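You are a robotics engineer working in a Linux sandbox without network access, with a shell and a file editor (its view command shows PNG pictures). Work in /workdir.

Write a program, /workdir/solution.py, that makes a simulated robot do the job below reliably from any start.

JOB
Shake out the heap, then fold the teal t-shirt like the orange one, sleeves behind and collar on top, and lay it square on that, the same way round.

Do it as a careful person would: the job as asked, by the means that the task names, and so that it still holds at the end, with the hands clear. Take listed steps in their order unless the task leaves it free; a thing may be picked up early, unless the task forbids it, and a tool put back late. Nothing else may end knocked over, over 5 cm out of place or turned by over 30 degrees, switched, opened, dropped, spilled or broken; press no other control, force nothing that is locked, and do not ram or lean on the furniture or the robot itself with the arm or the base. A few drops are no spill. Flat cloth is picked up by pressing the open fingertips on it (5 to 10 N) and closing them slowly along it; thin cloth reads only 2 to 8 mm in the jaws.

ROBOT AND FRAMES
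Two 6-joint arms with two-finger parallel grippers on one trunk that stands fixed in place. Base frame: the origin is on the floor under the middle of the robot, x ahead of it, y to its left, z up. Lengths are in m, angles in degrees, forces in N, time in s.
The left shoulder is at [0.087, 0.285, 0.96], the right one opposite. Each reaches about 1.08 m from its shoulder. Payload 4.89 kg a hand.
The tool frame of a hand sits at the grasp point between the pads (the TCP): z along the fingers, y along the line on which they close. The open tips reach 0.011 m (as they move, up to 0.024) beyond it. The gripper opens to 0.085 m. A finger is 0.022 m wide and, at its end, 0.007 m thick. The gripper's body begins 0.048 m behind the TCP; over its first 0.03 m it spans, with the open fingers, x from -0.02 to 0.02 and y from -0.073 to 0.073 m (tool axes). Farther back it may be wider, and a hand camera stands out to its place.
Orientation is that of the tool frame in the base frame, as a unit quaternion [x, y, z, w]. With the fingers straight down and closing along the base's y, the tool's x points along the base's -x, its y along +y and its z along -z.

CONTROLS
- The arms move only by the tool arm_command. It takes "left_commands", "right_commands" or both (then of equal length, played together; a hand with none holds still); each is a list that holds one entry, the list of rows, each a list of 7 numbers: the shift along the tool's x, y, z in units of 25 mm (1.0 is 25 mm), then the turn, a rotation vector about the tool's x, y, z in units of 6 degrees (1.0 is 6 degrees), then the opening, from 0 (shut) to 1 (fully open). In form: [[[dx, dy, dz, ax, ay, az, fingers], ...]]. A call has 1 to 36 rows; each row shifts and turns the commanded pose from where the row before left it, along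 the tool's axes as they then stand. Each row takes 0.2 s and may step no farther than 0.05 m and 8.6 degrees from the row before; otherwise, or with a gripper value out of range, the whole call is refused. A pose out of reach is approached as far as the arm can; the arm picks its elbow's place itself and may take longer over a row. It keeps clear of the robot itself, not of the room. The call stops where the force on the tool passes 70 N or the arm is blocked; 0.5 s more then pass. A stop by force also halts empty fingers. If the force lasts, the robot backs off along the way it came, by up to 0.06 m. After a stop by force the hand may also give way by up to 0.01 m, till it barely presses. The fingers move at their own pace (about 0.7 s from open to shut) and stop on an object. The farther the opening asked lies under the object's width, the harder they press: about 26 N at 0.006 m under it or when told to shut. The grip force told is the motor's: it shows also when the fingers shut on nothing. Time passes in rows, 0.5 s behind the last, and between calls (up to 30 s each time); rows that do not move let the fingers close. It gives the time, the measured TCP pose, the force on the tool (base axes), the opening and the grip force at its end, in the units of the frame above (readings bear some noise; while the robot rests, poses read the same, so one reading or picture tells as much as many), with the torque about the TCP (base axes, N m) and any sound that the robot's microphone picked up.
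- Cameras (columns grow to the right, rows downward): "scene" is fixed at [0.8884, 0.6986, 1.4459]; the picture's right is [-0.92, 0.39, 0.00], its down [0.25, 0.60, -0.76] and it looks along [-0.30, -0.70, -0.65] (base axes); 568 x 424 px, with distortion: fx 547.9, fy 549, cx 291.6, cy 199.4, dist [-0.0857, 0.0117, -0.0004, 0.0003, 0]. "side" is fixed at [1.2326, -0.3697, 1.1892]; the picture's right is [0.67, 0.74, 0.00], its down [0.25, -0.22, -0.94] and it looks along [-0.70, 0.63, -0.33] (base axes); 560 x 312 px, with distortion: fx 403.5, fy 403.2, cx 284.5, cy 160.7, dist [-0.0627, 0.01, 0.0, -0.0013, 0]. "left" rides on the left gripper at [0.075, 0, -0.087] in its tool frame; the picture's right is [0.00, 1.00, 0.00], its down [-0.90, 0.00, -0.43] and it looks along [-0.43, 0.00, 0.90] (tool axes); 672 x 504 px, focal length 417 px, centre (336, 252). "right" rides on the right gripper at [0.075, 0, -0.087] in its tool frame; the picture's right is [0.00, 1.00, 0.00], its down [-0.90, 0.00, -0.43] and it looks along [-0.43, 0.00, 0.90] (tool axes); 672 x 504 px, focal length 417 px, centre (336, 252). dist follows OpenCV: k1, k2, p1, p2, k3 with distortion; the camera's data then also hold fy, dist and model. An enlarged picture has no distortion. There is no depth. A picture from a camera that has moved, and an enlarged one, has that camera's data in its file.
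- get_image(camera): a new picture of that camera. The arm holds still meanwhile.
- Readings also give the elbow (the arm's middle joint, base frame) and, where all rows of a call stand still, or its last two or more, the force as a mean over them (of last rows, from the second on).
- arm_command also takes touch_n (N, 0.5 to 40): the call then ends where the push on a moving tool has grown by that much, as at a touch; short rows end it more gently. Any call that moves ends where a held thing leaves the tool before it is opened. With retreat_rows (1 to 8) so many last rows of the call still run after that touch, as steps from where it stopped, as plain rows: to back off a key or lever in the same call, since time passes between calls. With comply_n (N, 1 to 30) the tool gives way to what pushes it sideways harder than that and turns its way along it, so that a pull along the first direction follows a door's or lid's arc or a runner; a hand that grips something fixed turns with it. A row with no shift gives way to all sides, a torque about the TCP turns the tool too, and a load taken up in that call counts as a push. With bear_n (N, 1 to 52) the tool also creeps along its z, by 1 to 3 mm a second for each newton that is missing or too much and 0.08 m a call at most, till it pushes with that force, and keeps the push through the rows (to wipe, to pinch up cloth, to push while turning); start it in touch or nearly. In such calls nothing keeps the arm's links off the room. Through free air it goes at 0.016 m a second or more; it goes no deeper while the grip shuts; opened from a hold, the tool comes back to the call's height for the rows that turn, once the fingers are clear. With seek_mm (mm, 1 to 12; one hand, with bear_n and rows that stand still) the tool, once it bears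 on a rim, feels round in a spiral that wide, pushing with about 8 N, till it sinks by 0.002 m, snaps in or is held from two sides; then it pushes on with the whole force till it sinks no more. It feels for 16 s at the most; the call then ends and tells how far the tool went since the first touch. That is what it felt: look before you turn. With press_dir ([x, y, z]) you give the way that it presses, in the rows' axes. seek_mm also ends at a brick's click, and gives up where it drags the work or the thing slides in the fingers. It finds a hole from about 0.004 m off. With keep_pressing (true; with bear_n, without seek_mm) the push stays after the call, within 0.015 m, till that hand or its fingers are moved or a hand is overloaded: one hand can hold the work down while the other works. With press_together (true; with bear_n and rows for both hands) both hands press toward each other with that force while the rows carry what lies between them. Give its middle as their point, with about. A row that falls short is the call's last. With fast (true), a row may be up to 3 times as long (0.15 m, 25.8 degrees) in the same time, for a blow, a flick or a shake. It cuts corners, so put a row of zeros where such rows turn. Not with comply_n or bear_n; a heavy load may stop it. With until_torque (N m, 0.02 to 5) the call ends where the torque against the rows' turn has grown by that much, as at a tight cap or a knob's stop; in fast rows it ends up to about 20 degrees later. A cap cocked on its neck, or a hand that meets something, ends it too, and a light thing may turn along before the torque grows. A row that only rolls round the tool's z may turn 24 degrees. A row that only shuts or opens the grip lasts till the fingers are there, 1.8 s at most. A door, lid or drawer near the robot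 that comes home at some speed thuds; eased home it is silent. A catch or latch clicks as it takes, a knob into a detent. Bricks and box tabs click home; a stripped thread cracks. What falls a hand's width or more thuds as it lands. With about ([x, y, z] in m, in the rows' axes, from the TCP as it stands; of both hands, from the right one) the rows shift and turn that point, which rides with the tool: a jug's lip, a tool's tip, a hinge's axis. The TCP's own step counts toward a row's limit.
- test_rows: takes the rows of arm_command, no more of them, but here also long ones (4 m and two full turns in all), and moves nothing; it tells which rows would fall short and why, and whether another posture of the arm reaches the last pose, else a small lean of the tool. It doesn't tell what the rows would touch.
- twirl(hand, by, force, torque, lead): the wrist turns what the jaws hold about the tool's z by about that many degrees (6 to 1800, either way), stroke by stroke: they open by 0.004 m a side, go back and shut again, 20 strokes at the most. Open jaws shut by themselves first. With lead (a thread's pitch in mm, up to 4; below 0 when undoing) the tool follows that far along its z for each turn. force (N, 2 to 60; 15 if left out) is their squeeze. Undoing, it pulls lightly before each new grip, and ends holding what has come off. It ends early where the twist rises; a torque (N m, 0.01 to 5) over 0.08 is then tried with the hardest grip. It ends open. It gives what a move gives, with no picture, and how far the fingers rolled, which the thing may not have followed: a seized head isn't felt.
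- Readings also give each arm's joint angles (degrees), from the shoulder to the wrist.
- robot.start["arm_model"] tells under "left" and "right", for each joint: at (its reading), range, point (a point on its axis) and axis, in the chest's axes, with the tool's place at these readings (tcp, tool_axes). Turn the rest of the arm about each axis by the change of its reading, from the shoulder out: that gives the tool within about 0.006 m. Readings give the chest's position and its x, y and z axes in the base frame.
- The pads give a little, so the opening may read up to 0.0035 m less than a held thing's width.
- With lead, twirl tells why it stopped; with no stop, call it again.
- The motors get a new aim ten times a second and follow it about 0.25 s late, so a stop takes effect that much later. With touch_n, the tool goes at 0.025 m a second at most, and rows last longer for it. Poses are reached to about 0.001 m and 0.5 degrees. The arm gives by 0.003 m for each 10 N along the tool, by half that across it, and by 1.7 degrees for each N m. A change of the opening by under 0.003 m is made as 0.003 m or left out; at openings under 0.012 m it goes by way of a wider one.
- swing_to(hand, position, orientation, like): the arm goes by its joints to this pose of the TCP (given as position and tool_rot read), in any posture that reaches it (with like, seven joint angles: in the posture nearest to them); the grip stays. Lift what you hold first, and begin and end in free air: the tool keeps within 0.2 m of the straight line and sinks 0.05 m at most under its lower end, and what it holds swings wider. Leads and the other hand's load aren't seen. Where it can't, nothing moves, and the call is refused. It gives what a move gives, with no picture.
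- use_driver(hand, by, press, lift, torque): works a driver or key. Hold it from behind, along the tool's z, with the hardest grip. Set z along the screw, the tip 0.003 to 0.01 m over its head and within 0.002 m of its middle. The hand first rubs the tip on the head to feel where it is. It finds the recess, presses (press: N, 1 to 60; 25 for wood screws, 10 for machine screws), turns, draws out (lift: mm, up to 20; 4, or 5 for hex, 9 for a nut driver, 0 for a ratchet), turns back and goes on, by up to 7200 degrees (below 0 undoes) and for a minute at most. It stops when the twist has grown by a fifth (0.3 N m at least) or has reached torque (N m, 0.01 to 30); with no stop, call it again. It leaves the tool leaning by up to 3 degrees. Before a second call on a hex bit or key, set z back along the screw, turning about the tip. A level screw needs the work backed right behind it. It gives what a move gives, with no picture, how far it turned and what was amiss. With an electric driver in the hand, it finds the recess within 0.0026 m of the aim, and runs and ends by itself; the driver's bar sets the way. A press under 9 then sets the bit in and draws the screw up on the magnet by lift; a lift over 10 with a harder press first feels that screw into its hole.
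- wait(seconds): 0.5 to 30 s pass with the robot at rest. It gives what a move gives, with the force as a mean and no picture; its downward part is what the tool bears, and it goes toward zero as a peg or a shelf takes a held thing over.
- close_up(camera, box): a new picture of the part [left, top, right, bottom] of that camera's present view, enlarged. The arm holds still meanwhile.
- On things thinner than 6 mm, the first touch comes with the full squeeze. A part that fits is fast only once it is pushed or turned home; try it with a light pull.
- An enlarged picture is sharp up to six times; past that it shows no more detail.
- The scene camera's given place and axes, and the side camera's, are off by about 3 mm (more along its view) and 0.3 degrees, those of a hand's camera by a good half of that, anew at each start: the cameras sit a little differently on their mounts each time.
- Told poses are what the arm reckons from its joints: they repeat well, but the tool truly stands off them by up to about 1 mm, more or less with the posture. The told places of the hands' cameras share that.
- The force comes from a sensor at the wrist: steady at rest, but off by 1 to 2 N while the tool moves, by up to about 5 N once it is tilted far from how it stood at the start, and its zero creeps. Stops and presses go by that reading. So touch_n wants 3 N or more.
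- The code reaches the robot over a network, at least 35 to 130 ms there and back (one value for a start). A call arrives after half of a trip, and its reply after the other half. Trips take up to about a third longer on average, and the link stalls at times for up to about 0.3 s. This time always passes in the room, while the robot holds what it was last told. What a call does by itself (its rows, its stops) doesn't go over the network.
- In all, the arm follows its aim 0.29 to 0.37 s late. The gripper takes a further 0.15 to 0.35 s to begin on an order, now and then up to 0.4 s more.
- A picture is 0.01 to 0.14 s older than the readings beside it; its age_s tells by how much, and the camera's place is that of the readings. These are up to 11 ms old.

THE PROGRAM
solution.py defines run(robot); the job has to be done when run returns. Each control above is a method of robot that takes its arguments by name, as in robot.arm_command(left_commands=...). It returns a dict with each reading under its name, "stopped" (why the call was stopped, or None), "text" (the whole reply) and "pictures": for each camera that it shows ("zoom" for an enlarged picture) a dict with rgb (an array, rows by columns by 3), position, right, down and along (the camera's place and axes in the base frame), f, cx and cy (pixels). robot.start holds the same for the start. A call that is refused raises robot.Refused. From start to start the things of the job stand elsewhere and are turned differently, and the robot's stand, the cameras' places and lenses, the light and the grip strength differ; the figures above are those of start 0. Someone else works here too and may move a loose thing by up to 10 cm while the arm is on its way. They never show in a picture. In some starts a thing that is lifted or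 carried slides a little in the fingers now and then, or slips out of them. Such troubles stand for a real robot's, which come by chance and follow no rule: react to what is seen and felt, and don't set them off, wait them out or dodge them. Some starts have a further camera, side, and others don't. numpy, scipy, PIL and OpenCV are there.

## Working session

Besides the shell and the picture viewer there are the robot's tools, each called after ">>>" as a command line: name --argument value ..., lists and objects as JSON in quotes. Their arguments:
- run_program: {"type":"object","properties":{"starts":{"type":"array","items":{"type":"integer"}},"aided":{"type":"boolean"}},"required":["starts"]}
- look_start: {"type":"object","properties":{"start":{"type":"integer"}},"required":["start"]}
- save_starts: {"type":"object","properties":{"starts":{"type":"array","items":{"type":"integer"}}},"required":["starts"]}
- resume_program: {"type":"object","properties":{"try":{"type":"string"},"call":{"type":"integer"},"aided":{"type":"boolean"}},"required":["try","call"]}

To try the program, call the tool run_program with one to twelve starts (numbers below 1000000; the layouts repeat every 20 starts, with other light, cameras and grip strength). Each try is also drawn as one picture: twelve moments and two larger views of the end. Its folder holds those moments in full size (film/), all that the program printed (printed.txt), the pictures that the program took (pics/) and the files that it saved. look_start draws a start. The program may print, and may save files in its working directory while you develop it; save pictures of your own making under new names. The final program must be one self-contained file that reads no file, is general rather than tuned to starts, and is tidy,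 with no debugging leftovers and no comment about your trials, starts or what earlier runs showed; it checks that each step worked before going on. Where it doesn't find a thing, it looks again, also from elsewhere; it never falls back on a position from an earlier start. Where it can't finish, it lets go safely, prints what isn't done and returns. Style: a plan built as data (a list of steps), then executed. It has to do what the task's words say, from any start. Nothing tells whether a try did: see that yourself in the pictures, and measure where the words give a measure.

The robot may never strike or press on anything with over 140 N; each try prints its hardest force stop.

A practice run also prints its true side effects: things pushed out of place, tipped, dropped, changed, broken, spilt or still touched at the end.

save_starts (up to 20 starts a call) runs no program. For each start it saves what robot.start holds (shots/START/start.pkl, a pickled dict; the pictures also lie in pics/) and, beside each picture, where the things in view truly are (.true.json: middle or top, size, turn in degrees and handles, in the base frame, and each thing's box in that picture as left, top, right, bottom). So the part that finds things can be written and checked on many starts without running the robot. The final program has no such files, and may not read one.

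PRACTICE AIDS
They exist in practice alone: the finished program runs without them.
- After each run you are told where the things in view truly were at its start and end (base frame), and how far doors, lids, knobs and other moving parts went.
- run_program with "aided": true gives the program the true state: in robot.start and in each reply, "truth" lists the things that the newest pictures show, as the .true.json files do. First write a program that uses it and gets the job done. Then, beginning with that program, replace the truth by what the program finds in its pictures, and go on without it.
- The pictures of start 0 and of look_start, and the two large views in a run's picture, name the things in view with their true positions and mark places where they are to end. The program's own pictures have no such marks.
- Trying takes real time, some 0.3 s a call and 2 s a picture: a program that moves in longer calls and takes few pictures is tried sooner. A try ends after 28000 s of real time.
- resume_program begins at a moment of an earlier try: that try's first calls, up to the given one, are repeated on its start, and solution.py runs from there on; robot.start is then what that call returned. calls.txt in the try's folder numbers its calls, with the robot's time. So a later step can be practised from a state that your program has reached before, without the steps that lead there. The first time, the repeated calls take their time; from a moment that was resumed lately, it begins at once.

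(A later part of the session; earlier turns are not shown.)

```bash
cd /workdir; cat dev/job.py; cat dev/hooks.py; cat dev/e7.py; cat dev/mk.sh
```

```text
# ------------------------------------------------------------------ the job

TABLE_Z, TABLE_EDGE, PILE_TOP = 0.74, 0.58, 0.785
OVERHEAD = pose((0.655, 0.16), 1.315, 0, (0, 0), OPEN)
OVER_PILE = pose((0.655, 0.56), 1.315, 0, (0, 0), OPEN)
RIGHT_ASIDE = pose((0.55, -0.20), 1.00, 0, (0, 0), OPEN)
HANG_AT, HANG_Z = {'left': (0.74, 0.20), 'right': (0.76, 0.05)}, 1.48
LOOK_FROM = {'left': -60.0, 'right': 75.0}
TAKE_FROM = {'left': -15.0, 'right': 30.0}
SIDE = {'left': 1, 'right': -1}
PINCH_GAP = 0.042
DIAGONAL = 0.445
SLEEVE_HOLD, SHOULDER_FOLD, HEM_FOLD = 0.195, 0.112, 0.097
BUNDLE_AT = np.array([0.75, 0.10])


def level_hand(at, z, direction, gap=KEEP, lean=78):
    return pose(at, z, direction, lean * unit(direction), gap)


def watching(target, direction, distance):
    """The pose whose camera faces the target from that level distance."""
    p = level_hand((0, 0), 0, direction, OPEN, 70)
    p[:3] = target - distance * np.append(unit(direction), 0) - axes_of(p) @ CAMERA_IN_TOOL
    return p


def first_watch(hand):
    return watching(np.append(HANG_AT[OTHER[hand]], HANG_Z - 0.36), LOOK_FROM[hand], 0.42)


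def advanced(p, by, gap=KEEP):
    """The pose moved along its own fingers."""
    at = p[:3] + by * axes_of(p)[:, 2]
    return pose(at, at[2], p[3], p[4:6], gap)


def raised(p, by):
    return p + pose((0, 0), by, 0, (0, 0), 0)


def resting(p, surface):
    """The pose at the height where its lowest fingertip touches the surface."""
    return pose(p[:2], surface + tip_depth(p), p[3], p[4:6], p[6])


def shutting(p):
    """Waypoints that shut the fingers, inching on so that no row waits for them."""
    return [advanced(p, 0.001 * k, 0) for k in range(1, 6)]


@dataclass
class Line:
    """Both hands holding cloth along y: the left one at y, the right one a span from it."""
    y: float
    span: float

    def at(self, x, height, lean, left_ahead=(0, 0)):
        return {'left': pose((x + left_ahead[0], self.y), TABLE_Z + height + left_ahead[1], -90, (lean, 0)),
                'right': pose((x, self.y - self.span), TABLE_Z + height, 90, (lean, 0))}


class Job:
    def __init__(self, robot):
        self.arms = Arms(robot)
        self.view = self.pile = self.lie = self.collar_y = None

    # ---- looking

    def look(self, z=TABLE_Z + 0.004, places=(OVERHEAD, OVER_PILE), colour=teal_pixels):
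        """Looks down from one place after another till the cloth is in view."""
        for place in places:
            aside = {} if self.arms.holds('right') else {'right': [RIGHT_ASIDE]}
            self.arms.move({'left': [place], **aside}, step=0.13)
            self.view = View(self.arms.picture('left'), colour, z)
            if self.view.area > 0.015:
                return self.view
        raise Trouble('the shirt is not in view')

    def see_pile(self):
        view = self.look(PILE_TOP - 0.005, (OVER_PILE, OVERHEAD), orange_pixels)
        self.pile = view.folded_box()
        self.collar_y = min(0.38, view.points[:, 1].min() - 0.025)

    def see_sleeve(self, side, hem_toward=-90):
        sleeve = self.look().free_sleeve([side], hem_toward, 45)
        if not sleeve:
            raise Trouble('no sleeve lies free')
        return sleeve

    def see_flat_shirt(self):
        sleeve = self.view.free_sleeve([FAR], -90, 45) if self.arms.now('left')[2] > 1.3 else self.see_sleeve(FAR)
        if not (sleeve and self.view.face_up and sleeve.lies_flat()):
            raise Trouble('the shirt does not lie flat')
        return sleeve

    def see_one_side_folded(self):
        sleeve = self.see_sleeve(FAR)
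        if self.view.face_up or not sleeve.lies_flat():
            raise Trouble('the shirt does not lie flat on its chest')
        folds = [-self.view.extent(sleeve.lie, 0, v)[0] for v in (0.07, 0.25, 0.43)]
        note('    folds', np.round(folds, 3), sleeve.lie)
        if np.abs(np.array(folds) - 0.103).max() > 0.022:
            raise Trouble('the first side is not folded straight')
        self.lie = sleeve.lie
        return sleeve

    def see_folded(self, thickness, ahead, length):
        """The box of the shirt, which has to fill a rectangle of that length and the pile's width."""
        view = self.look(TABLE_Z + thickness)
        box = Box.around(view.points, ahead)
        note('    box', np.round([*box.middle, box.ahead, box.length, box.width, view.area / (box.length * box.width)], 3).tolist())
        if abs(box.length - length) > 0.035 or abs(box.width - 0.21) > 0.035 or view.area < 0.8 * box.length * box.width:
            raise Trouble('the folds do not lie square')
        return box

    # ---- taking hold, carrying and letting go

    def check_held(self, *hands):
        for hand in hands:
            if not self.arms.holds(hand):
                raise Trouble(f'the {hand} hand holds no cloth')

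    def check_taken(self, *hands):
        if not all(self.arms.holds(h) for h in hands):
            self.let_go(*hands)
            raise Missed('the fingers shut on no cloth')

    def come_down(self, poses):
        self.arms.move({h: [raised(p, by) for by in (0.08, 0.081, 0.02, 0)] for h, p in poses.items()},
                       step=(0.12, 0.12, 0.03, 0.02))

    def pinch(self, spots, surface=TABLE_Z + 0.004):
        """Presses open fingertips on the cloth and shuts them along it."""
        usual = pose(z=surface + 0.025, lean=(0, 0), gap=PINCH_GAP)
        self.come_down({h: resting(leaned_to_reach(h, np.where(np.isnan(p), usual, p)), surface + 0.002) for h, p in spots.items()})
        paths = {}
        for hand in spots:
            p = self.arms.now(hand)
            inching = 0.0004 * unit(p[3])
            paths[hand] = [p] * 4 + [pose(p[:2] + k * inching, gap=p[6] * max(0, 1 - k / 5)) for k in range(1, 9)]
        self.arms.move(paths, bear_n=7)
        self.check_taken(*spots)

    def scoop(self, edges, depth, surface=TABLE_Z):
        """Slides a finger under an edge of the folded shirt and shuts on all its layers; the poses lean inward."""
        starts, paths = {}, {}
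        for hand, p in edges.items():
            def inside(by, gap, clear):
                return resting(pose(p[:2] + by * unit(angle_of(p[4:6])), 0, p[3], p[4:6], gap), surface + clear)
            starts[hand], under, shut = inside(-0.008, 0.06, 0.001), inside(depth + 0.012, 0.06, 0.001), inside(depth, 0.008, 0.002)
            paths[hand] = [*np.linspace(under, shut, 5), *shutting(raised(shut, 0.004))]
        self.come_down(starts)
        self.arms.move(paths, step=0.012)
        self.check_taken(*edges)

    def carry(self, holds, step=0.048):
        self.arms.move({h: [p[h] for p in holds] for h in holds[0]}, step)
        self.check_held(*holds[0])

    def let_go(self, *hands, gap=0.03, brush=None):
        """Opens the fingers and draws them out of the cloth: backward, or by the level way given as brush."""
        paths = {}
        for hand in hands:
            p = self.arms.now(hand)
            out = -0.04 * axes_of(p)[:, 2] if brush is None else np.append(brush, 0.002)
            paths[hand] = [pose(p[:2] + k * out[:2], p[2] + k * out[2], gap=gap) for k in (0.04, 0.08, 0.12, 0.16, 0.6, 1)]
            paths[hand].append(pose(z=p[2] + out[2] + 0.048))
        self.arms.move(paths)

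    def lifting(self, hand):
        return self.arms.holds(hand) and self.arms.now(hand)[2] > TABLE_Z + 0.12

    def come_clear(self):
        """After a mishap the hands let go, except for one that would drop the shirt or alone still has it."""
        keeps_right = self.lifting('right') or (self.arms.holds('right') and not self.arms.holds('left'))
        keeper = 'right' if keeps_right else 'left' if self.lifting('left') else None
        hands = [h for h in HANDS if h != keeper and self.arms.gap[h] < OPEN]
        if hands:
            self.let_go(*hands, gap=OPEN if keeper else 0.06)

    # ---- shaking out

    def pick_up(self):
        """Takes the shirt by a sleeve if one lies free, else anywhere; returns the hand that has it."""
        for hand in HANDS:
            if self.lifting(hand):
                return hand
        view = self.look()
        sleeve = view.free_sleeve([NEAR, FAR])
        if sleeve and view.area > 0.05 and sleeve.shoulder_spot(SLEEVE_HOLD)[0] > TABLE_EDGE + 0.025:
            if self.arms.holds('right'):
                self.let_go('right', gap=OPEN)
                self.arms.move({'right': [RIGHT_ASIDE]}, step=0.13)
            self.pinch({'left': pose(sleeve.shoulder_spot(SLEEVE_HOLD), yaw=wrap(sleeve.lie.turn + 45, 180) - 45)})
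            return 'left'
        if self.arms.holds('right'):
            return 'right'
        camera = self.arms.now('left')[:2] - [CAMERA_IN_TOOL[0], 0]
        spot = camera + (view.points.mean(0) - camera) * 0.93
        hand = 'left' if spot[1] > 0.35 else 'right'
        watch = {OTHER[hand]: [first_watch(OTHER[hand])]}
        if view.area < 0.04:
            grip = leaned_to_reach(hand, pose(spot, TABLE_Z + 0.085, heading(hand, spot), (0, 0), OPEN))
            self.arms.move({hand: [advanced(grip, -0.11, OPEN)], **watch}, step=0.12)
            self.arms.move({hand: [grip] + shutting(grip)})
        if not self.arms.holds(hand):
            spot = view.innermost(TABLE_EDGE + 0.01)
            on_pile = np.linalg.norm(spot - self.pile.middle) < 0.17
            self.arms.move(watch, step=0.12)
            self.pinch({hand: pose(spot, yaw=heading(hand, spot))}, (PILE_TOP if on_pile else TABLE_Z) + 0.025)
        return hand

    def hang_from(self, hand):
        up = pose(z=max(self.arms.now(hand)[2], TABLE_Z + 0.25))
        hanging = level_hand(HANG_AT[hand], HANG_Z, heading(hand, HANG_AT[hand]), lean=85)
        other = OTHER[hand]
        self.arms.move({hand: [up, hanging], other: [pose(gap=OPEN), first_watch(other)]}, step=(0.048, 0.08))
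        self.check_held(hand)

    def take_lowest(self, hand):
        """Takes the lowest tip of the cloth that hangs from the other hand; returns the length between the hands."""
        holder = self.arms.now(OTHER[hand])[:3]
        for attempt in range(3):
            if attempt:
                self.arms.move({hand: [advanced(self.arms.now(hand), -0.12, OPEN), first_watch(hand)]}, step=(0.04, 0.1))
            pictures = [self.arms.picture(hand)]
            rough = np.append(holder[:2], lowest_tip(pictures, holder)[2])
            for direction in np.linspace(LOOK_FROM[hand], TAKE_FROM[hand], 3)[1:]:
                self.arms.move({hand: [watching(rough, direction, 0.30)]}, step=0.1)
                pictures.append(self.arms.picture(hand))
            tip = lowest_tip(pictures, holder) + attempt * np.append(0.015 * unit(TAKE_FROM[hand]), 0.012)
            grip = leaned_to_reach(hand, level_hand(tip, tip[2], TAKE_FROM[hand], OPEN))
            self.arms.move({hand: [raised(advanced(grip, -0.09), -0.03), grip] + shutting(grip)})
            self.check_held(OTHER[hand])
            if self.arms.holds(hand):
                return np.linalg.norm(holder - tip)
        self.arms.move({hand: [advanced(self.arms.now(hand), -0.12, OPEN)]})
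        self.carry([{OTHER[hand]: pose((0.78, 0.14), TABLE_Z + 0.09, 0, (0, 0))}])
        self.let_go(OTHER[hand], gap=OPEN)
        raise Trouble('the lowest tip of the hanging shirt could not be taken')

    def hand_over(self, giver, length):
        """Brings the hands side by side, where the giver lets go."""
        apart = min(0.3, 0.85 * length)
        paths = {h: [pose((0.75, 0.12 + SIDE[h] * apart / 2), 1.36)] for h in HANDS}
        back = -0.10 * unit(self.arms.now(giver)[3])
        paths[giver] += [pose(paths[giver][0][:2] + back * k, gap=OPEN) for k in (0.02, 0.04, 0.06, 0.08, 1)]
        self.arms.move(paths)

    def open_heap(self):
        """Works the hands to opposite corners and lays the shirt down stretched; the right hand keeps its hold."""
        holder = self.pick_up()
        for turn in range(4):
            self.hang_from(holder)
            length = self.take_lowest(OTHER[holder])
            note('    length', round(length, 3))
            if length >= DIAGONAL or turn == 3:
                break
            self.hand_over(holder, length)
            holder = OTHER[holder]
        half = min(0.485 * length, 0.24)
        middle, ways = min(0.14, self.collar_y - half), {'left': 0, 'right': 20}
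        self.carry([{h: pose((x, middle + SIDE[h] * half), TABLE_Z + height, ways[h], lean * unit(ways[h])) for h in HANDS}
                    for x, height, lean in [(0.60, 0.42, 50), (0.57, 0.33, 40), (0.885, 0.05, 25)]])
        self.let_go('left', gap=0.05)

    # ---- spreading

    def lift_line(self, shoulder_u, hem_u, longest):
        """Lifts the shirt by the shoulder and the hem that the hands hold, and draws it taut."""
        apart = np.linalg.norm(self.arms.now('left')[:2] - self.arms.now('right')[:2])
        line = Line(self.collar_y - np.interp(shoulder_u, (COLLAR[0], CUFF[0]), (0, CUFF[1])) - 0.022, min(apart + 0.005, longest - 0.05))
        height = hem_u + CUFF[0] + 0.06
        self.carry([{h: pose(z=TABLE_Z + 0.10) for h in HANDS}, line.at(0.82, height, 10, (0, shoulder_u - hem_u))], (0.048, 0.07))
        self.arms.move({'right': [pose((0.82, line.y - longest))]}, step=0.005, touch_n=3)
        self.check_held(*HANDS)
        note('    span', round(line.span, 3), round(line.y - self.arms.now('right')[1], 3))
        line.span = line.y - self.arms.now('right')[1] - 0.008
        return line, height

    def draw_out(self, line, top, extra, body, end):
        """Lays the hanging shirt down from its lower edge on, drawing it toward the robot."""
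        path = [(1.02, top - 0.01, 90), (0.93, body + 0.04, 90), (end + 0.045, 0.06, 135), (end, 0.036, 170)]
        self.carry([line.at(x, height, 40, extra * unit(slant)) for x, height, slant in path])
        self.let_go(*HANDS)

    def shake_and_lay(self, hem_u):
        line, top = self.lift_line(SLEEVE_HOLD, hem_u, 0.405)
        extra = SLEEVE_HOLD - hem_u
        swings = [(0.05, 0.05), (-0.04, 0), (0.05, 0.05), (-0.04, 0), (0, 0)]
        self.carry([line.at(0.86 + dx, top + dz, 10, (0, extra)) for dx, dz in swings], 0.14)
        self.arms.picture('scene')
        self.draw_out(line, top, extra, hem_u + HEM[0], 0.585)

    def pinch_side(self, lie, shoulder, hem):
        self.pinch({'left': pose(shoulder, yaw=wrap(lie.turn)), 'right': pose(hem, yaw=min(wrap(lie.turn + 180), 100))})

    def shake_out(self):
        """Shakes the shirt by its free sleeve and the hem corner that the right hand still holds."""
        sleeve = self.see_sleeve(NEAR, -60)
        self.check_held('right')
        self.pinch({'left': pose(sleeve.shoulder_spot(SLEEVE_HOLD), yaw=wrap(sleeve.lie.turn))})
        self.shake_and_lay(HEM[0] - 0.015)

    def spread(self):
        """Turns the shirt over by its far side until it lies flat, chest up."""
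        if any(self.arms.holds(h) for h in HANDS):
            raise Trouble('the shirt hangs from one hand')
        for _ in range(5):
            sleeve = self.see_sleeve(FAR)
            if sleeve.lies_flat() and self.view.face_up:
                return
            lie = sleeve.lie
            corner = self.view.outermost(lie.place(HEM), lie.direction((0.5, 0.87)), 0.2)
            corner = sleeve.outline.at(sleeve.hem) if sleeve.hem_misfit < 3 else corner
            self.pinch_side(lie, sleeve.shoulder_spot(SLEEVE_HOLD), corner - lie.direction((0.025, 0.02)))
            self.shake_and_lay(HEM[0] - 0.03)
        raise Trouble('the shirt does not come to lie flat')

    # ---- folding

    def fold_first_side(self):
        """Lifts the far fold line, so that the sleeve drops behind, and lays the shirt on its chest."""
        sleeve = self.see_flat_shirt()
        hem = sleeve.outline.at(sleeve.hem, HEM[0] - HEM_FOLD) - sleeve.lie.direction((0, 0.015))
        self.pinch_side(sleeve.lie, sleeve.shoulder_spot(SHOULDER_FOLD), hem)
        line, top = self.lift_line(SHOULDER_FOLD, HEM_FOLD, 0.455)
        self.draw_out(line, top, SHOULDER_FOLD - HEM_FOLD, HEM_FOLD + HEM[0], 0.62)

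    def fold_over(self, ends, heights):
        """Carries what each hand holds over in an arc of that height."""
        starts = {h: self.arms.now(h) for h in ends}
        holds = []
        for angle in np.linspace(0, 180, 9)[1:]:
            part = np.repeat([(1 - unit(angle)[0]) / 2, angle / 180, KEEP], [2, 4, 1])
            holds.append({h: raised(p + part * (ends[h] - p), heights[h] * unit(angle)[1]) for h, p in starts.items()})
        self.carry(holds, 0.04)

    def fold_second_side(self):
        sleeve = self.see_one_side_folded()
        lie, outline = sleeve.lie, sleeve.outline
        along = angle_of(outline.at(sleeve.cuff_low) - outline.at(sleeve.cuff))
        cuff = outline.at(sleeve.cuff, VAR['cuff']) + 0.02 * unit(along - 90)
        self.pinch({'left': pose(cuff, yaw=wrap(along + 90) - 90, gap=0.034),
                    'right': pose(outline.at(sleeve.hem) - lie.direction((VAR['hem_in'], 0.013)), yaw=wrap(lie.turn + 180), gap=0.034)})
        held = {'left': CUFF - 0.02 * unit(31) + VAR['cuff'] * unit(121), 'right': HEM - [VAR['hem_in'], 0.013]}
        folds = {'left': SHOULDER_FOLD + 0.002, 'right': HEM_FOLD - 0.006}
        ends, heights = {}, {}
        for hand, (u, v) in held.items():
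            lean = 0 if VAR['brush'] else 50
            yaw = wrap(lie.turn + {'left': -25, 'right': 180}[hand]) if VAR['brush'] else self.arms.now(hand)[3]
            v = v if hand == 'left' else lie.in_pattern(self.arms.now(hand)[:2])[1]
            clear = 0.018 if not VAR['brush'] else {'left': 0.016, 'right': 0.01}[hand]
            ends[hand] = resting(pose(lie.place((2 * folds[hand] - u, v)), 0, yaw, (lean, 0), 0.03), TABLE_Z + clear)
            heights[hand] = VAR['arc'] * (u - folds[hand])
        self.fold_over(ends, heights)
        self.arms.picture('scene')
        self.let_go(*HANDS, brush=lie.direction((-0.05, 0)) if VAR['brush'] else None)

    def fold_hem_up(self):
        box = self.see_folded(0.007, self.lie.turn + 180, HEM[1])
        lie = Lie(box.place(box.length / 2), box.ahead + 180)
        (low, high), shoulders = self.view.extent(lie, 0, 0.44), self.view.extent(lie, 0, 0.08)
        spots, ends = {}, {}
        for hand, u in {'left': high - 0.022, 'right': low + 0.022}.items():
            yaw, hem = wrap(box.ahead - 90), self.view.extent(lie, 1, u)[1]
            spots[hand] = pose(lie.place((u, hem - 0.02)), yaw=yaw, lean={'left': (0, 0), 'right': (35, 0)}[hand], gap=0.034)
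            target = lie.place((u + shoulders.mean() - (low + high) / 2, 0.044))
            ends[hand] = resting(pose(target, 0, yaw, {'left': (0, -30), 'right': (35, 0)}[hand], 0.03), TABLE_Z + 0.018)
        self.pinch(spots, TABLE_Z + 0.007)
        self.fold_over(ends, {h: 0.13 for h in HANDS})
        self.let_go(*HANDS)

    def turn_over(self):
        """Lifts the folded shirt by its open end and lays it down chest up, its collar away from the robot."""
        box = self.see_folded(0.012, self.lie.turn + 180, 0.245)
        lie, bar = Lie(box.place(box.length / 2), box.ahead + 180), wrap(box.ahead - 90)
        side = VAR['flip'] == 'side'
        v = 0.05 if side else VAR['v']
        low, high = self.view.extent(lie, 0, 0.06)
        if side:
            self.scoop({'left': pose(lie.place((high, v)), 0, bar - 90, -42 * unit(bar)),
                        'right': pose(lie.place((low, v)), 0, bar + 90, 45 * unit(bar))}, 0.02)
        else:
            self.pinch({'left': pose(lie.place((high - 0.025, v)), yaw=bar, lean=-10 * unit(bar), gap=VAR['gap']),
                        'right': pose(lie.place((low + 0.025, v)), yaw=bar, lean=25 * unit(bar), gap=VAR['gap'])}, TABLE_Z + 0.012)
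        starts = {h: self.arms.now(h) for h in HANDS}
        half = np.linalg.norm(starts['left'][:2] - starts['right'][:2]) / 2 + 0.003
        first, hang = (starts['left'][:2] + starts['right'][:2]) / 2, box.length - v
        final = np.clip(self.pile.ahead, -15, 15) * 0

        def hold(middle, height, direction, flipped):
            inward = 45 if side else 15
            return {h: pose(middle + SIDE[h] * half * unit(direction), TABLE_Z + height,
                            starts[h][3] + direction - bar + side * SIDE[h] * min(flipped, 172), -SIDE[h] * inward * unit(direction)) for h in HANDS}
        back, ahead = lie.direction((0, 1)), unit(final)
        fold = BUNDLE_AT - box.length / 2 * ahead
        up = [hold(first + back * hang * (1 - unit(a)[0]) * 0.8, 0.035 + (hang + 0.02) * unit(a)[1], bar, a) for a in (25, 55, 90)]
        self.carry(up, 0.04)
        self.arms.picture('scene')
        over = first + 0.8 * hang * back
        self.carry([hold(over + part * (fold - over), hang + 0.06, bar + part * (final + 90 - bar), 90) for part in (0.25, 0.5, 0.75, 1)], 0.04)
        self.arms.picture('scene')
        floor = 0.035 if side else 0.047
        self.carry([hold(fold + ahead * hang * -unit(a)[0], floor + (hang - 0.025) * unit(a)[1], final + 90, a) for a in (105, 130, 155, 180)], 0.035)
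        self.arms.picture('scene')
        self.let_go(*HANDS, gap=0.035, brush=None if side else 0.055 * ahead)

    # ---- onto the pile

    def lay_on_pile(self):
        """Takes the folded shirt by its left edge and draws it onto the pile, its other edge trailing."""
        self.see_pile()
        box, pile, depth = self.see_folded(0.012, 0, 0.245), self.pile, 0.03
        if not self.view.face_up:
            raise Trouble('the folded shirt lies chest down')
        out, left = unit(box.ahead + 90), unit(pile.ahead + 90)
        self.scoop({'left': pose(box.place(0, box.width / 2), 0, box.ahead, -55 * out)}, depth)
        self.arms.picture('scene')
        reach, rise = box.width - depth, VAR['rise']
        run = np.sqrt(reach ** 2 - rise ** 2)
        start, end = box.place(0, -box.width / 2), pile.place(0, -box.width / 2)
        pull = np.linalg.norm(end - start)
        trail = CubicHermiteSpline([0, 1], [start, end], [pull * out, 1.3 * pull * left])
        holds = []
        for part in np.linspace(0.04, 0.96, 10):
            way = angle_of(trail(part, 1))
            at = trail(part) + run * unit(way)
            floor = np.interp((end - at) @ left, (0.06, 0.2), (PILE_TOP, TABLE_Z))
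            holds.append(pose(at, floor + rise + 0.01, way - 90, -55 * unit(way)))
        holds += [pose(end + (reach - back) * left, PILE_TOP + height, pile.ahead, -55 * left) for back, height in [(0.012, 0.055), (0, 0.036)]]
        self.carry([{'left': p} for p in holds[:5]], 0.035)
        self.arms.picture('scene')
        self.carry([{'left': p} for p in holds[5:]], 0.03)
        self.let_go('left', gap=0.035)

    def square_up(self):
        view, pile = self.look(PILE_TOP + 0.012, (OVER_PILE,)), self.pile
        box = Box.around(view.points, pile.ahead)
        off = box.middle - pile.middle
        note('    result', np.round([off @ unit(pile.ahead), off @ unit(pile.ahead + 90), box.ahead - pile.ahead, box.length, box.width, view.area / (box.length * box.width)], 3).tolist(), pile)
        self.arms.move({'left': [watching(np.append(pile.middle, PILE_TOP + 0.2), 0, 0.33) + pose((0, 0), 0, 0, (-35, 0), 0)]}, step=0.13)
        self.arms.picture('left')


# ------------------------------------------------------------------ the plan

@dataclass
class Step:
    """One step of the plan. It first looks whether the step before it has worked; if not, the plan goes back."""
    what: str
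    do: Callable
    back_to: Callable


PLAN = [
    Step('find the pile', Job.see_pile, Job.see_pile),
    Step('open the heap', Job.open_heap, Job.open_heap),
    Step('shake the shirt out', Job.shake_out, Job.open_heap),
    Step('spread it flat', Job.spread, Job.open_heap),
    Step('fold its first side behind', Job.fold_first_side, Job.spread),
    Step('fold its second side behind', Job.fold_second_side, Job.spread),
    Step('fold its hem up', Job.fold_hem_up, Job.spread),
    Step('turn it collar up', Job.turn_over, Job.open_heap),
    Step('lay it on the pile', Job.lay_on_pile, Job.open_heap),
    Step('square it with the pile', Job.square_up, Job.open_heap),
]
MOST_MISHAPS = 20


def execute(job, robot):
    index = mishaps = misses = 0
    while index < len(PLAN) and mishaps < MOST_MISHAPS:
        step = PLAN[index]
        try:
            step.do(job)
            index, misses = index + 1, 0
        except (Trouble, robot.Refused) as trouble:
            note('TROUBLE', repr(trouble))
            mishaps, misses = mishaps + 1, misses + 1
            with suppress(Trouble, robot.Refused):
                job.come_clear()
            if not isinstance(trouble, Missed) or misses > 2:
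                index, misses = [s.do for s in PLAN].index(step.back_to), 0


# ---- dev hooks
import time, json, traceback
_log = open('log.txt', 'w')
def note(*a): print(*a, file=_log, flush=True)
class TimeUp(Exception): pass
class Spy:
    limit = 1e9
    def __init__(s, r): s._r = r; s.start = r.start; s.Refused = r.Refused; s.n = 0; s.t0 = time.time(); s.clock = 0
    def __getattr__(s, name):
        def call(**kw):
            if s.clock > s.limit: raise TimeUp()
            o = getattr(s._r, name)(**kw); s.n += 1
            who = '.'.join([f.name for f in traceback.extract_stack()[:-1] if f.name not in ('move', 'picture', '<module>', 'go')][-2:])
            if 'clock' in o:
                s.clock = o['clock']
                f = lambda h: '%d,%d,%d o%.1f F%d,%d,%d' % (*np.round(np.array(o[h+'_position'])*1000), o[h+'_opening']*1000, *np.round(o[h+'_wrist_force']))
                extra = [l for l in o['text'].split('\n') if not any(l.startswith(k) for k in ('clock', 'left', 'right', 'chest'))]
                note('%d %.1f/%.0f %s | L %s | R %s %s' % (s.n, o['clock'], time.time()-s.t0, who, f('left'), f('right'), (o['stopped'] or ' '.join(extra))[:150]))
            else:
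                t = [t for t in o.get('truth') or [] if 'teal' in t['name']]
                note(s.n, who, 'PIC', kw.get('camera'), [t[0].get(k) for k in ('own_corners', 'neck', 'top_z', 'lies_open')] if t else '')
                for c, p in o.get('pictures', {}).items():
                    n = 'c%03d_%s_%s' % (s.n, who, c)
                    cv2.imwrite(n + '.png', p['rgb'][..., ::-1])
                    json.dump({k: (v.tolist() if hasattr(v, 'tolist') else v) for k, v in p.items() if k != 'rgb'}, open(n + '.json', 'w'))
            return o
        return call
_fs = View.free_sleeve
def _f(self, *a):
    r = _fs(self, *a); note('    fit', r and (r.lie.origin.round(3).tolist(), round(r.lie.turn), r.lie.side), round(r.misfit, 1) if r else 'none', 'area', round(self.area, 3), 'print', len(self.chest_print)); return r
View.free_sleeve = _f
_tip = lowest_tip
def lowest_tip(*a):
    r = _tip(*a); note('    tip', r.round(3)); return r
HOMES = [[0.516, 0.375, 1.05, 0.554, -0.086, 1.052], [0.501, 0.359, 0.99, 0.559, -0.039, 1.053], [0.671, 0.399, 1.031, 0.643, -0.073, 0.99], [0.611, 0.515, 0.998, 0.543, -0.137, 1.063], [0.513, 0.444, 1.059, 0.559, -0.045, 1.068], [0.608, 0.376, 1.036, 0.643, -0.077, 0.998], [0.498, 0.427, 1.048, 0.613, -0.089, 1.031], [0.642, 0.418, 0.998, 0.628, -0.141, 0.989], [0.539, 0.395, 0.978, 0.553, -0.091, 1.005], [0.636, 0.48, 0.974, 0.594, -0.07, 0.999], [0.524, 0.362, 1.063, 0.609, -0.075, 1.006], [0.67, 0.442, 1.047, 0.542, -0.143, 1.023], [0.548, 0.332, 0.986, 0.559, -0.045, 1.012], [0.522, 0.319, 0.975, 0.641, -0.087, 0.979], [0.499, 0.443, 0.989, 0.558, -0.05, 1.036], [0.52, 0.392, 1.046, 0.556, -0.07, 1.053], [0.622, 0.392, 1.016, 0.557, -0.061, 0.998], [0.626, 0.448, 1.057, 0.559, -0.04, 1.075], [0.61, 0.452, 0.995, 0.556, -0.075, 1.048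], [0.64, 0.479, 1.042, 0.556, -0.071, 1.013]]
def layout(robot): return int(np.argmin(np.linalg.norm(np.array(HOMES)-[*robot.start['left_position'], *robot.start['right_position']], axis=1)))

VARS = {
 2:  ('side', .036, .05, 1, .018, .92, .02, .06),
 5:  ('end', .036, .05, 1, .018, .92, .014, .10),
 7:  ('side', .036, .05, 0, .018, .92, .014, .10),
 9:  ('end', .042, .042, 0, .018, .85, .02, .06),
 11: ('side', .036, .05, 1, .028, .92, .014, .08),
 13: ('end', .042, .05, 1, .028, .85, .02, .08),
 14: ('end', .03, .05, 0, .028, .92, .014, .06),
 19: ('side', .036, .05, 1, .018, .85, .02, .10),
 0:  ('end', .036, .042, 1, .018, .92, .02, .08),
 1:  ('side', .036, .05, 0, .018, .85, .02, .08),
 4:  ('side', .036, .05, 1, .028, .92, .02, .06),
 6:  ('end', .036, .05, 0, .018, .92, .02, .10)}
VAR = {}
def run(robot):
    k = layout(robot)
    VAR.update(zip(('flip', 'v', 'gap', 'brush', 'cuff', 'arc', 'hem_in', 'rise'), VARS[k]))
    note(k, VAR)
    robot = Spy(robot); robot.limit = 250
    for s in PLAN[-3:]: s.back_to = None
    try: execute(Job(robot), robot)
    except TimeUp as e: note('TROUBLE', repr(e))
    except Exception: note(traceback.format_exc())
#!/bin/bash
cd /workdir; cat "$@" > solution.py; python3 -m py_compile solution.py && echo built
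```

```bash
cd /workdir; sed -n 255,465p dev/job_v3.py; cat dev/stub.py; cat mine/t7.py; cat dev/brief.py; cat dev/looks.py
```

```text
        self.carry([{h: pose(z=TABLE_Z + 0.10) for h in HANDS}, line.at(0.82, height, 10, (0, shoulder_u - hem_u))], (0.048, 0.07))
        self.tighten(line)
        return line, height

    def lay_flat(self, hem_u):
        """Shakes the shirt by a sleeve and the hem corner under it, and draws it out toward the robot."""
        line, top = self.lift_line(SLEEVE_HOLD, hem_u, 0.325)
        extra = SLEEVE_HOLD - hem_u
        self.shake(line, 0.86, top, (0, extra))
        self.arms.picture('scene')
        path = [(1.02, top - 0.01, 90), (0.93, hem_u + HEM[0] + 0.04, 90), (0.63, 0.06, 135), (0.585, 0.036, 170)]
        self.carry([line.at(x, height, 40, extra * unit(slant)) for x, height, slant in path])
        self.let_go(*HANDS)

    def pinch_side(self, lie, shoulder, hem, surface=TABLE_Z + 0.004):
        self.pinch({'left': pose(shoulder, yaw=wrap(lie.turn)), 'right': pose(hem, yaw=min(wrap(lie.turn + 180), 100))}, surface)

    def spread(self):
        """Turns the shirt over by its far side until it lies flat, chest up."""
        for _ in range(5):
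            self.look()
            try:
                self.flat_side()
                return
            except Trouble:
                lie = self.free_sleeve([FAR])
            self.pinch_side(lie, self.shoulder_spot(lie, SLEEVE_HOLD), self.hem_corner(lie) - lie.direction((0.025, 0.02)))
            self.lay_flat(HEM[0] - 0.025)
        raise Trouble('the shirt does not come to lie flat')

    # ---- folding

    def fold_far_side(self):
        """Holds the far fold line, so that the sleeve drops behind, and lays the shirt away from the robot."""
        lie, corner = self.flat_side()
        hem = self.view.along_edge(corner, lie.direction((HEM_FOLD - HEM[0], 0))) - lie.direction((0, 0.015))
        shoulder = self.shoulder_spot(lie, SHOULDER_FOLD)
        self.pinch_side(lie, shoulder, hem)
        line, top = self.lift_line(SHOULDER_FOLD, HEM_FOLD, np.linalg.norm(hem - shoulder) - 0.005)
        extra = SHOULDER_FOLD - HEM_FOLD
        if VAR['path'] == 'V':
            path = [(1.02, top - 0.01, 90), (0.93, HEM_FOLD + HEM[0] + 0.04, 90), (0.66, 0.06, 135), (0.615, 0.036, 170)]
            self.carry([line.at(x, height, 40, extra * unit(slant)) for x, height, slant in path])
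            self.let_go(*HANDS); self.look(); return
        path = [(0.50, top, 90), (0.50, 0.36, 90), (0.80, 0.065, 45), (0.835, 0.036, 10)]
        self.carry([line.at(x, height, -20, extra * unit(slant)) for x, height, slant in path])
        self.arms.picture('scene')
        self.let_go(*HANDS, brush=(0.04, 0))
        self.lie = Lie(np.array([0.855 + extra - SHOULDER_FOLD, self.collar_y]), -90, FAR)
        self.look()

    def refit(self):
        """Brings the lie up to date from the collar and the far fold; returns that fold's u at both ends."""
        lie = Lie(self.collar_top(self.lie), self.lie.turn, FAR)
        top, low = (self.view.extent(lie, 0, v)[1] for v in (0.07, 0.42))
        lie.turn += np.degrees((low - top + 0.85 * (SHOULDER_FOLD - HEM_FOLD)) / 0.35)
        self.lie = lie
        note('    lie', lie.origin.round(3), round(lie.turn, 1), [self.view.extent(lie, 0, v).round(3).tolist() for v in (0.07, 0.15, 0.25, 0.35, 0.43)],
             [self.view.extent(lie, 1, u).round(3).tolist() for u in (-0.08, 0, 0.08)])
        return lie

    def fold_near_side(self):
        """Lifts the near fold line till the sleeve hangs free, and lays the shirt back over it."""
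        lie = self.refit()
        shoulder = lie.place((-SHOULDER_FOLD, self.view.extent(lie, 1, -SHOULDER_FOLD)[0] + 0.025))
        hem = lie.place((-HEM_FOLD, self.view.extent(lie, 1, -HEM_FOLD)[1] - 0.017))
        self.pinch_side(lie, shoulder, hem)
        starts = {h: self.arms.now(h) for h in HANDS}

        def lifted(across, height, lean):
            return {h: pose(p[:2] + lie.direction((across, -SIDE[h] * VAR['taut'])), TABLE_Z + height, lean=(lean, 0))
                    for h, p in starts.items()}
        top = VAR['tuck']
        self.carry([lifted(0.03, 0.07, 0), lifted(top - 0.02, top, 0), lifted(top - 0.02, top + 0.001, 0)], 0.035)
        self.arms.picture('scene')
        self.carry([lifted(0.045, 0.065, 35), lifted(0.008, 0.036, 40)], 0.035)
        self.let_go(*HANDS)
        self.look()

    def fold_in_half(self):
        """Lifts the strip by its middle, so that the hem drops behind, and lays it down collar away."""
        lie = self.refit()
        near, far = self.view.extent(lie, 0, HALF_FOLD)
        inset = VAR['inset']
        ahead = lie.turn + 90
        self.pinch({'left': pose(lie.place((near + inset, HALF_FOLD)), yaw=wrap(ahead), lean=35 * unit(ahead), gap=VAR['gap']),
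                    'right': pose(lie.place((far - inset, HALF_FOLD)), yaw=wrap(ahead) + 180, gap=VAR['gap'])}, TABLE_Z + 0.008)
        starts = {h: self.arms.now(h) for h in HANDS}
        span = np.linalg.norm(starts['left'][:2] - starts['right'][:2]) + 0.006
        line = Line(0.12 + span / 2, span, 15)
        middle = (starts['left'][:2] + starts['right'][:2]) / 2

        def turned(part):
            way = unit(ahead + 180 - part * (ahead + 90))
            end = line.at(0.87, 0.29, 30)
            centre = middle + part * ([0.87, 0.12] - middle)
            holds = {h: starts[h] + part * (end[h] - starts[h]) for h in HANDS}
            return {h: pose(centre + SIDE[h] * way * span / 2, TABLE_Z + 0.29, p[3], p[4:6]) for h, p in holds.items()}
        self.carry([turned(0)], 0.03)
        self.arms.picture('scene')
        self.carry([turned(part) for part in (0.25, 0.5, 0.75, 1)], 0.04)
        self.arms.picture('scene')
        self.carry([line.at(0.86, 0.245, 30), line.at(0.665, 0.07, 45), line.at(0.63, 0.042, 50)], 0.035)
        self.let_go(*HANDS)
        self.look(z=TABLE_Z + 0.015)

    def fold_over(self, targets, heights, leans):
        paths = {}
        for hand, target in targets.items():
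            p = self.arms.now(hand)
            end = pose(target, 0, p[3], leans[hand], 0.03)
            floor = TABLE_Z + 0.018 + tip_depth(end)
            paths[hand] = []
            for angle in np.linspace(0, 180, 7)[1:]:
                part = (1 - unit(angle)[0]) / 2
                z = p[2] + (floor - p[2]) * angle / 180 + heights[hand] * unit(angle)[1]
                paths[hand].append(pose(p[:2] + (target - p[:2]) * part, z, p[3], p[4:6] + (end[4:6] - p[4:6]) * angle / 180))
        self.arms.move(paths, step=0.035)
        self.check_held(*targets)
        self.let_go(*targets)
        self.look()

    def v_second_side(self):
        lie = self.free_sleeve([FAR]); corner = self.hem_corner(lie)
        self.lie = lie = Lie.through(self.collar_top(lie), HEM, corner, FAR)
        cuff = self.view.corner(lie.place(CUFF_TOP), lie.direction((0.98, -0.17)))
        out = lie.direction((0.853, 0.52))
        self.pinch({'left': pose(cuff + lie.direction((-0.52 * 0.03, 0.853 * 0.03)) - 0.02 * out, yaw=wrap(angle_of(out) - 90), gap=0.034),
                    'right': pose(corner - lie.direction((0.022, 0.013)), yaw=wrap(lie.turn + 180), gap=0.034)})
        targets, heights = {}, {}
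        for hand in HANDS:
            u, v = lie.in_pattern(self.arms.now(hand)[:2])
            line = np.interp(v, (0.03, HEM[1]), (0.112, 0.09))
            targets[hand], heights[hand] = lie.place((2 * line - u, v - 0.07 * (u - line))), 0.8 * (u - line)
        self.fold_over(targets, heights, {'left': (55, 0), 'right': (40, 0)})

    def v_half(self):
        box = Box.around(self.view.points, self.lie.turn + 180)
        lie = Lie(self.lie.origin, box.ahead + 180)
        low, high = self.view.extent(lie, 0, 0.43)
        spots, targets = {}, {}
        for hand, u in {'left': high - 0.022, 'right': low + 0.022}.items():
            hem = self.view.extent(lie, 1, u)[1]
            spots[hand] = pose(lie.place((u, hem - 0.02)), yaw=wrap(box.ahead - 90), lean=(35, 0) if hand == 'right' else (0, 0), gap=0.034)
            targets[hand] = lie.place((u, 2 * 0.238 - (hem - 0.02)))
        self.pinch(spots, TABLE_Z + 0.007)
        self.fold_over(targets, {h: 0.13 for h in targets}, {'left': (0, -30), 'right': (35, 0)})

    # ---- onto the pile

    def scoop(self, edge, out, depth):
        """Slides a finger of the left hand under the folded shirt's edge and shuts on all its layers."""
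        p = pose(edge + 0.008 * out, 0, wrap(angle_of(out) - 110, 180) + 20, -55 * out, 0.06)
        p[2] = TABLE_Z + tip_depth(p) + 0.001
        self.arms.move({'left': [raised(p, by) for by in (0.09, 0.091, 0.02, 0)]}, step=(0.12, 0.12, 0.03, 0.02))
        under = pose(edge - (depth + 0.012) * out, *p[2:4], p[4:6], p[6])
        shut = pose(edge - depth * out, 0, p[3], p[4:6], 0.008)
        shut[2] = TABLE_Z + tip_depth(shut) + 0.003
        self.arms.move({'left': [under, *np.linspace(under, shut, 5)[1:], *shutting(raised(shut, 0.004))]}, step=0.012)
        self.check_held('left', trouble=Missed)
        return p[3]

    def lay_on_pile(self):
        way = VAR['carry']
        box = Box.around(self.view.points, 90 if way == 'flip' else 0)
        note('    bundle', np.round([*box.middle, box.ahead, box.length, box.width], 3).tolist())
        self.find_pile()
        pile, depth = self.pile, VAR['depth']
        out = unit(box.ahead + 90)
        yaw = self.scoop(box.place(-0.004, box.width / 2), out, depth)
        self.arms.picture('scene')
        reach = box.width - depth
        turn = pile.ahead - box.ahead
        left = unit(pile.ahead + 90)
        watch = lambda at: watching(np.append(at, TABLE_Z + 0.13), 60, 0.42)
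        if way == 'flip':
            lift = [pose(box.place(0, 0.02), TABLE_Z + 0.12, lean=-20 * out), pose(box.place(0, -0.06), TABLE_Z + reach + 0.09, lean=(0, 0))]
            self.arms.move({'left': lift, 'right': [watch(box.middle)]}, step=0.035)
            self.arms.picture('right'); self.arms.picture('scene')
            lay = [pose(pile.place(0, box.width / 2 + 0.02), PILE_TOP + reach + 0.04, yaw + turn),
                   pose(pile.place(0, box.width / 2 - 0.015), PILE_TOP + reach - 0.01, lean=10 * left),
                   pose(pile.place(0, box.width / 2 - reach + 0.03), PILE_TOP + 0.055, lean=50 * left),
                   pose(pile.place(0, box.width / 2 - reach), PILE_TOP + 0.026, lean=55 * left)]
        else:
            slope = VAR['slope']
            run, rise = reach * unit(slope)
            lean = min(90 - slope, 62)
            lift = [pose(box.place(-0.004, run + 0.01 - box.width / 2), TABLE_Z + rise + 0.02, lean=-lean * out),
                    pose(box.place(-0.004, run + 0.04 - box.width / 2), PILE_TOP + rise + 0.01, lean=-lean * out)]
            self.arms.move({'left': lift, 'right': [watch(box.middle + [0, 0.1])]}, step=0.03)
            self.arms.picture('right'); self.arms.picture('scene')
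            lay = [pose(pile.place(0, run - box.width / 2 - 0.16), yaw=yaw + turn, lean=-lean * left)]
            for angle in np.linspace(slope, 0, 4):
                run, rise = reach * unit(angle)
                lay.append(pose(pile.place(0, run - box.width / 2), PILE_TOP + max(rise + 0.01, 0.026), lean=-min(90 - angle, 62) * left))
        self.carry([{'left': p} for p in lay], 0.03)
        self.arms.picture('scene')
        self.let_go('left', gap=0.035)
        view = self.look(OVER_PILE, PILE_TOP + 0.015)
        box = Box.around(view.points, pile.ahead)
        note('    result', np.round([*(box.middle - pile.middle), box.ahead - pile.ahead, box.length, box.width], 3).tolist())
        self.arms.move({'left': [watching(np.append(pile.middle, PILE_TOP + 0.2), 0, 0.33) + pose((0, 0), 0, 0, (-35, 0), 0)]}, step=0.13)
        self.arms.picture('left')

    def come_clear(self):
        """After a mishap: a single hand that has the shirt in the air keeps it; else both let go."""
        holding = [h for h in HANDS if self.arms.holds(h)]
        if len(holding) == 1 and self.arms.now(holding[0])[2] > TABLE_Z + 0.1:
            self.let_go(OTHER[holding[0]], gap=OPEN)
        else:
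            self.let_go(*HANDS, gap=0.045)
"""kinematic stub: checks row limits, reach and joint ranges"""
import numpy as np, pickle, sys
sys.path.insert(0,'/workdir/dev')
from scipy.spatial.transform import Rotation as Rot
import kin
class Stub:
    class Refused(Exception): pass
    def __init__(s, pics, start=0):
        s.start=pickle.load(open(f'/workdir/shots/{start}/start.pkl','rb')); s.r=dict(s.start); s.pics=pics; s.t=0
        s.q={h:np.array(s.start[h+'_joint angles'])[kin.IDX] for h in('left','right')}
    def arm_command(s,**kw):
        fast=kw.get('fast'); segs={}
        n=max(len(kw.get(h+'_commands',[[]])[0]) for h in('left','right'))
        for i in range(n):
          for h in('left','right'):
            p=np.array(s.r[h+'_position']); R=Rot.from_quat(s.r[h+'_tool_rot']).as_matrix()
            if h+'_commands' in kw:
                rows=kw[h+'_commands'][0]; assert len(rows)==n<=36; row=np.array(rows[i]); assert np.isfinite(row).all()
                assert np.linalg.norm(row[:3])*.025<=(.15 if fast else .05)+1e-6 and np.linalg.norm(row[3:6])*6<=(25.8 if fast else 8.6),row
                p=p+R@row[:3]*.025; R=R@Rot.from_rotvec(row[3:6]*6,degrees=True).as_matrix()
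                q,e=kin.ik(h,p,R,s.q[h])
                if e>2e-3: print('   !! reach',h,i,p.round(3),round(e,4),q.round())
                if np.abs(q-s.q[h]).max()>40: print('   !! jump',h,i,p.round(3),(q-s.q[h]).round())
                s.q[h]=q; s.r[h+'_position']=p.tolist(); s.r[h+'_tool_rot']=Rot.from_matrix(R).as_quat().tolist(); s.r[h+'_opening']=max(row[6]*.085,.003)
                cam=p+R@[.075,0,-.087]
                if cam[2]<.775 and cam[0]>.56: print('   !! camera low',h,cam.round(3))
            P=kin.fk(h,s.q[h],True)[1]
            L=[(P[2],P[3],.045),(P[3],P[4],.05),(P[4],P[5]+(P[5]-p)/np.linalg.norm(P[5]-p)*.1,.048),(p-R[:,2]*.085,p-R[:,2]*.28,.045),(p+R@[0,-.03,-.05],p+R@[0,.03,-.05],.025),(p+R@[.075,0,-.087],p+R@[.06,0,-.1],.028),(p,p-R[:,2]*.05,.015)]
            segs[h]=[(np.linspace(a,b,8),r) for a,b,r in L]
          d=min((np.linalg.norm(a[:,None]-b[None],axis=2).min()-ra-rb,i1,i2) for i1,(a,ra) in enumerate(segs['left']) for i2,(b,rb) in enumerate(segs['right']))
          if d[0]<.03: print('   !! arms near',i,round(d[0],3),d[1:],np.round(s.r['left_position'],2),np.round(s.r['right_position'],2))
        s.t+=n*.2+.6; s.r.update(clock=s.t,stopped=None,text=''); return dict(s.r)
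    def get_image(s,camera): return {'pictures':{camera:s.pics(camera,s)}}
import sys,os,glob; sys.path.insert(0,'/workdir/dev'); os.makedirs('/tmp/t',exist_ok=True); os.chdir('/tmp/t')
import stub,geo,numpy as np,cv2,traceback
G={}; exec(open('/workdir/solution.py').read(),G); G['_log']=sys.stdout
k=int(sys.argv[1])
L=lambda r,s,c: geo.load(glob.glob(f'/workdir/runs/{r}_start{s}/c{c:03d}*left.png')[0])
tips=iter([[.76,.05,1.2]]*2+[[.72,.18,1.0]]*2+[[.76,.05,.97]]*90)
G['lowest_tip']=lambda p,h: np.array(next(tips))
def synth(x,y,src):
    p=dict(src); im=np.full_like(p['rgb'],150)
    def fill(P,c):
        P=np.array(P)+[x,y]; cv2.fillPoly(im,[np.round(geo.project(p,np.c_[P,np.full(len(P),.752)])[0]).astype(np.int32)],c)
    fill([[-.12,-.105],[.12,-.105],[.12,.105],[-.12,.105]],(40,120,105)); fill([[-.08,-.03],[-.02,-.03],[-.02,.03],[-.08,.03]],(230,230,220))
    p['rgb']=im; return p
pile=geo.load(glob.glob(f'/workdir/runs/0[01][067]_start{k}/c002*left.png')[0])
seq=iter([pile,L('010',14,4),L('010',14,27),L('010',14,37),L('010',14,47),L('010',14,55),L('010',14,61),L('010',14,67),pile,synth(.75,.1,L('010',14,67)),synth(.78,.6,pile)]+[pile]*5)
def pics(c,s):
    if c=='left' and s.r['left_position'][2]>1.3 and abs(s.r['left_position'][0]-.655)<.01: return next(seq)
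    return pile
S=stub.Stub(pics,k); _a=S.arm_command
def a(**kw):
    o=_a(**kw)
    if '-q' in sys.argv: print('     q',S.q['left'].round(),S.q['right'].round())
    return o
S.arm_command=a
G['run'](S)
import sys,re
for s in sys.argv[2:]:
    out=[]; t=''
    for l in open(f'runs/{sys.argv[1]}_start{s}/log.txt'):
        if not l.strip(): continue
        m=re.match(r'(\d+) ([\d.]+)/(\d+) (\S+)',l)
        if m:
            t=f'#{m[1]}@{float(m[2]):.0f}'; last=m[3]
            if 'pinch' in m[4] or 'scoop' in m[4]:
                o=re.findall(r' o([\d.]+)',l)
                if min(map(float,o))<15: out.append('p'+'/'.join(x if float(x)<15 else '-' for x in o))
        elif l.startswith('TROUBLE'): out.append(f'\n   !{t} '+l[8:75].strip())
        elif l.startswith('    length'): out.append('L'+l.split()[1])
        elif l.startswith('    span'): out.append('s%d'%(1000*float(l.split()[2])))
        elif l.split()[0] in('flat','folds'): out.append(l.strip().split(' Lie')[0])
        elif l.startswith('    fit'):
            w=l.split(); f='f%s(a%s%s)'%(w[-5],w[-3][1:],'U' if int(w[-1])>250 else '')
            if not out or out[-1]!=f: out.append(f)
        elif l.split()[0] in('box','result'): out.append('\n   '+t+' '+l.strip().split(' Box')[0])
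    print('==',s,' '.join(out),t,last)
"""python3 dev/looks.py run starts... : one row per start of the overhead looks (skip first n with -n)"""
import sys,glob,cv2,numpy as np
a=sys.argv[1:]; skip=1; out='mine/m.png'; sc=0.7
while a[0].startswith('-'):
    if a[0]=='-n': skip=int(a[1])
    if a[0]=='-o': out=a[1]
    if a[0]=='-s': sc=float(a[1])
    a=a[2:]
rows=[]
for s in a[1:]:
    fs=[f for f in sorted(glob.glob(f'runs/{a[0]}_start{s}/c*look_left.png'))][skip:]
    ims=[]
    for f in fs:
        im=cv2.resize(cv2.imread(f)[20:350,150:520],None,fx=sc,fy=sc,interpolation=cv2.INTER_AREA)
        cv2.putText(im,s+' '+f.split('/')[-1][1:18],(2,11),0,0.4,(0,255,255),1); ims.append(im)
    if ims: rows.append(np.hstack(ims))
W=max(r.shape[1] for r in rows); packed=[]
for r in rows:
    if packed and packed[-1].shape[1]+r.shape[1]<=W: packed[-1]=np.hstack([packed[-1],r])
    else: packed.append(r)
cv2.imwrite(out,np.vstack([np.pad(r,((0,0),(0,W-r.shape[1]),(0,0))) for r in packed]))
```

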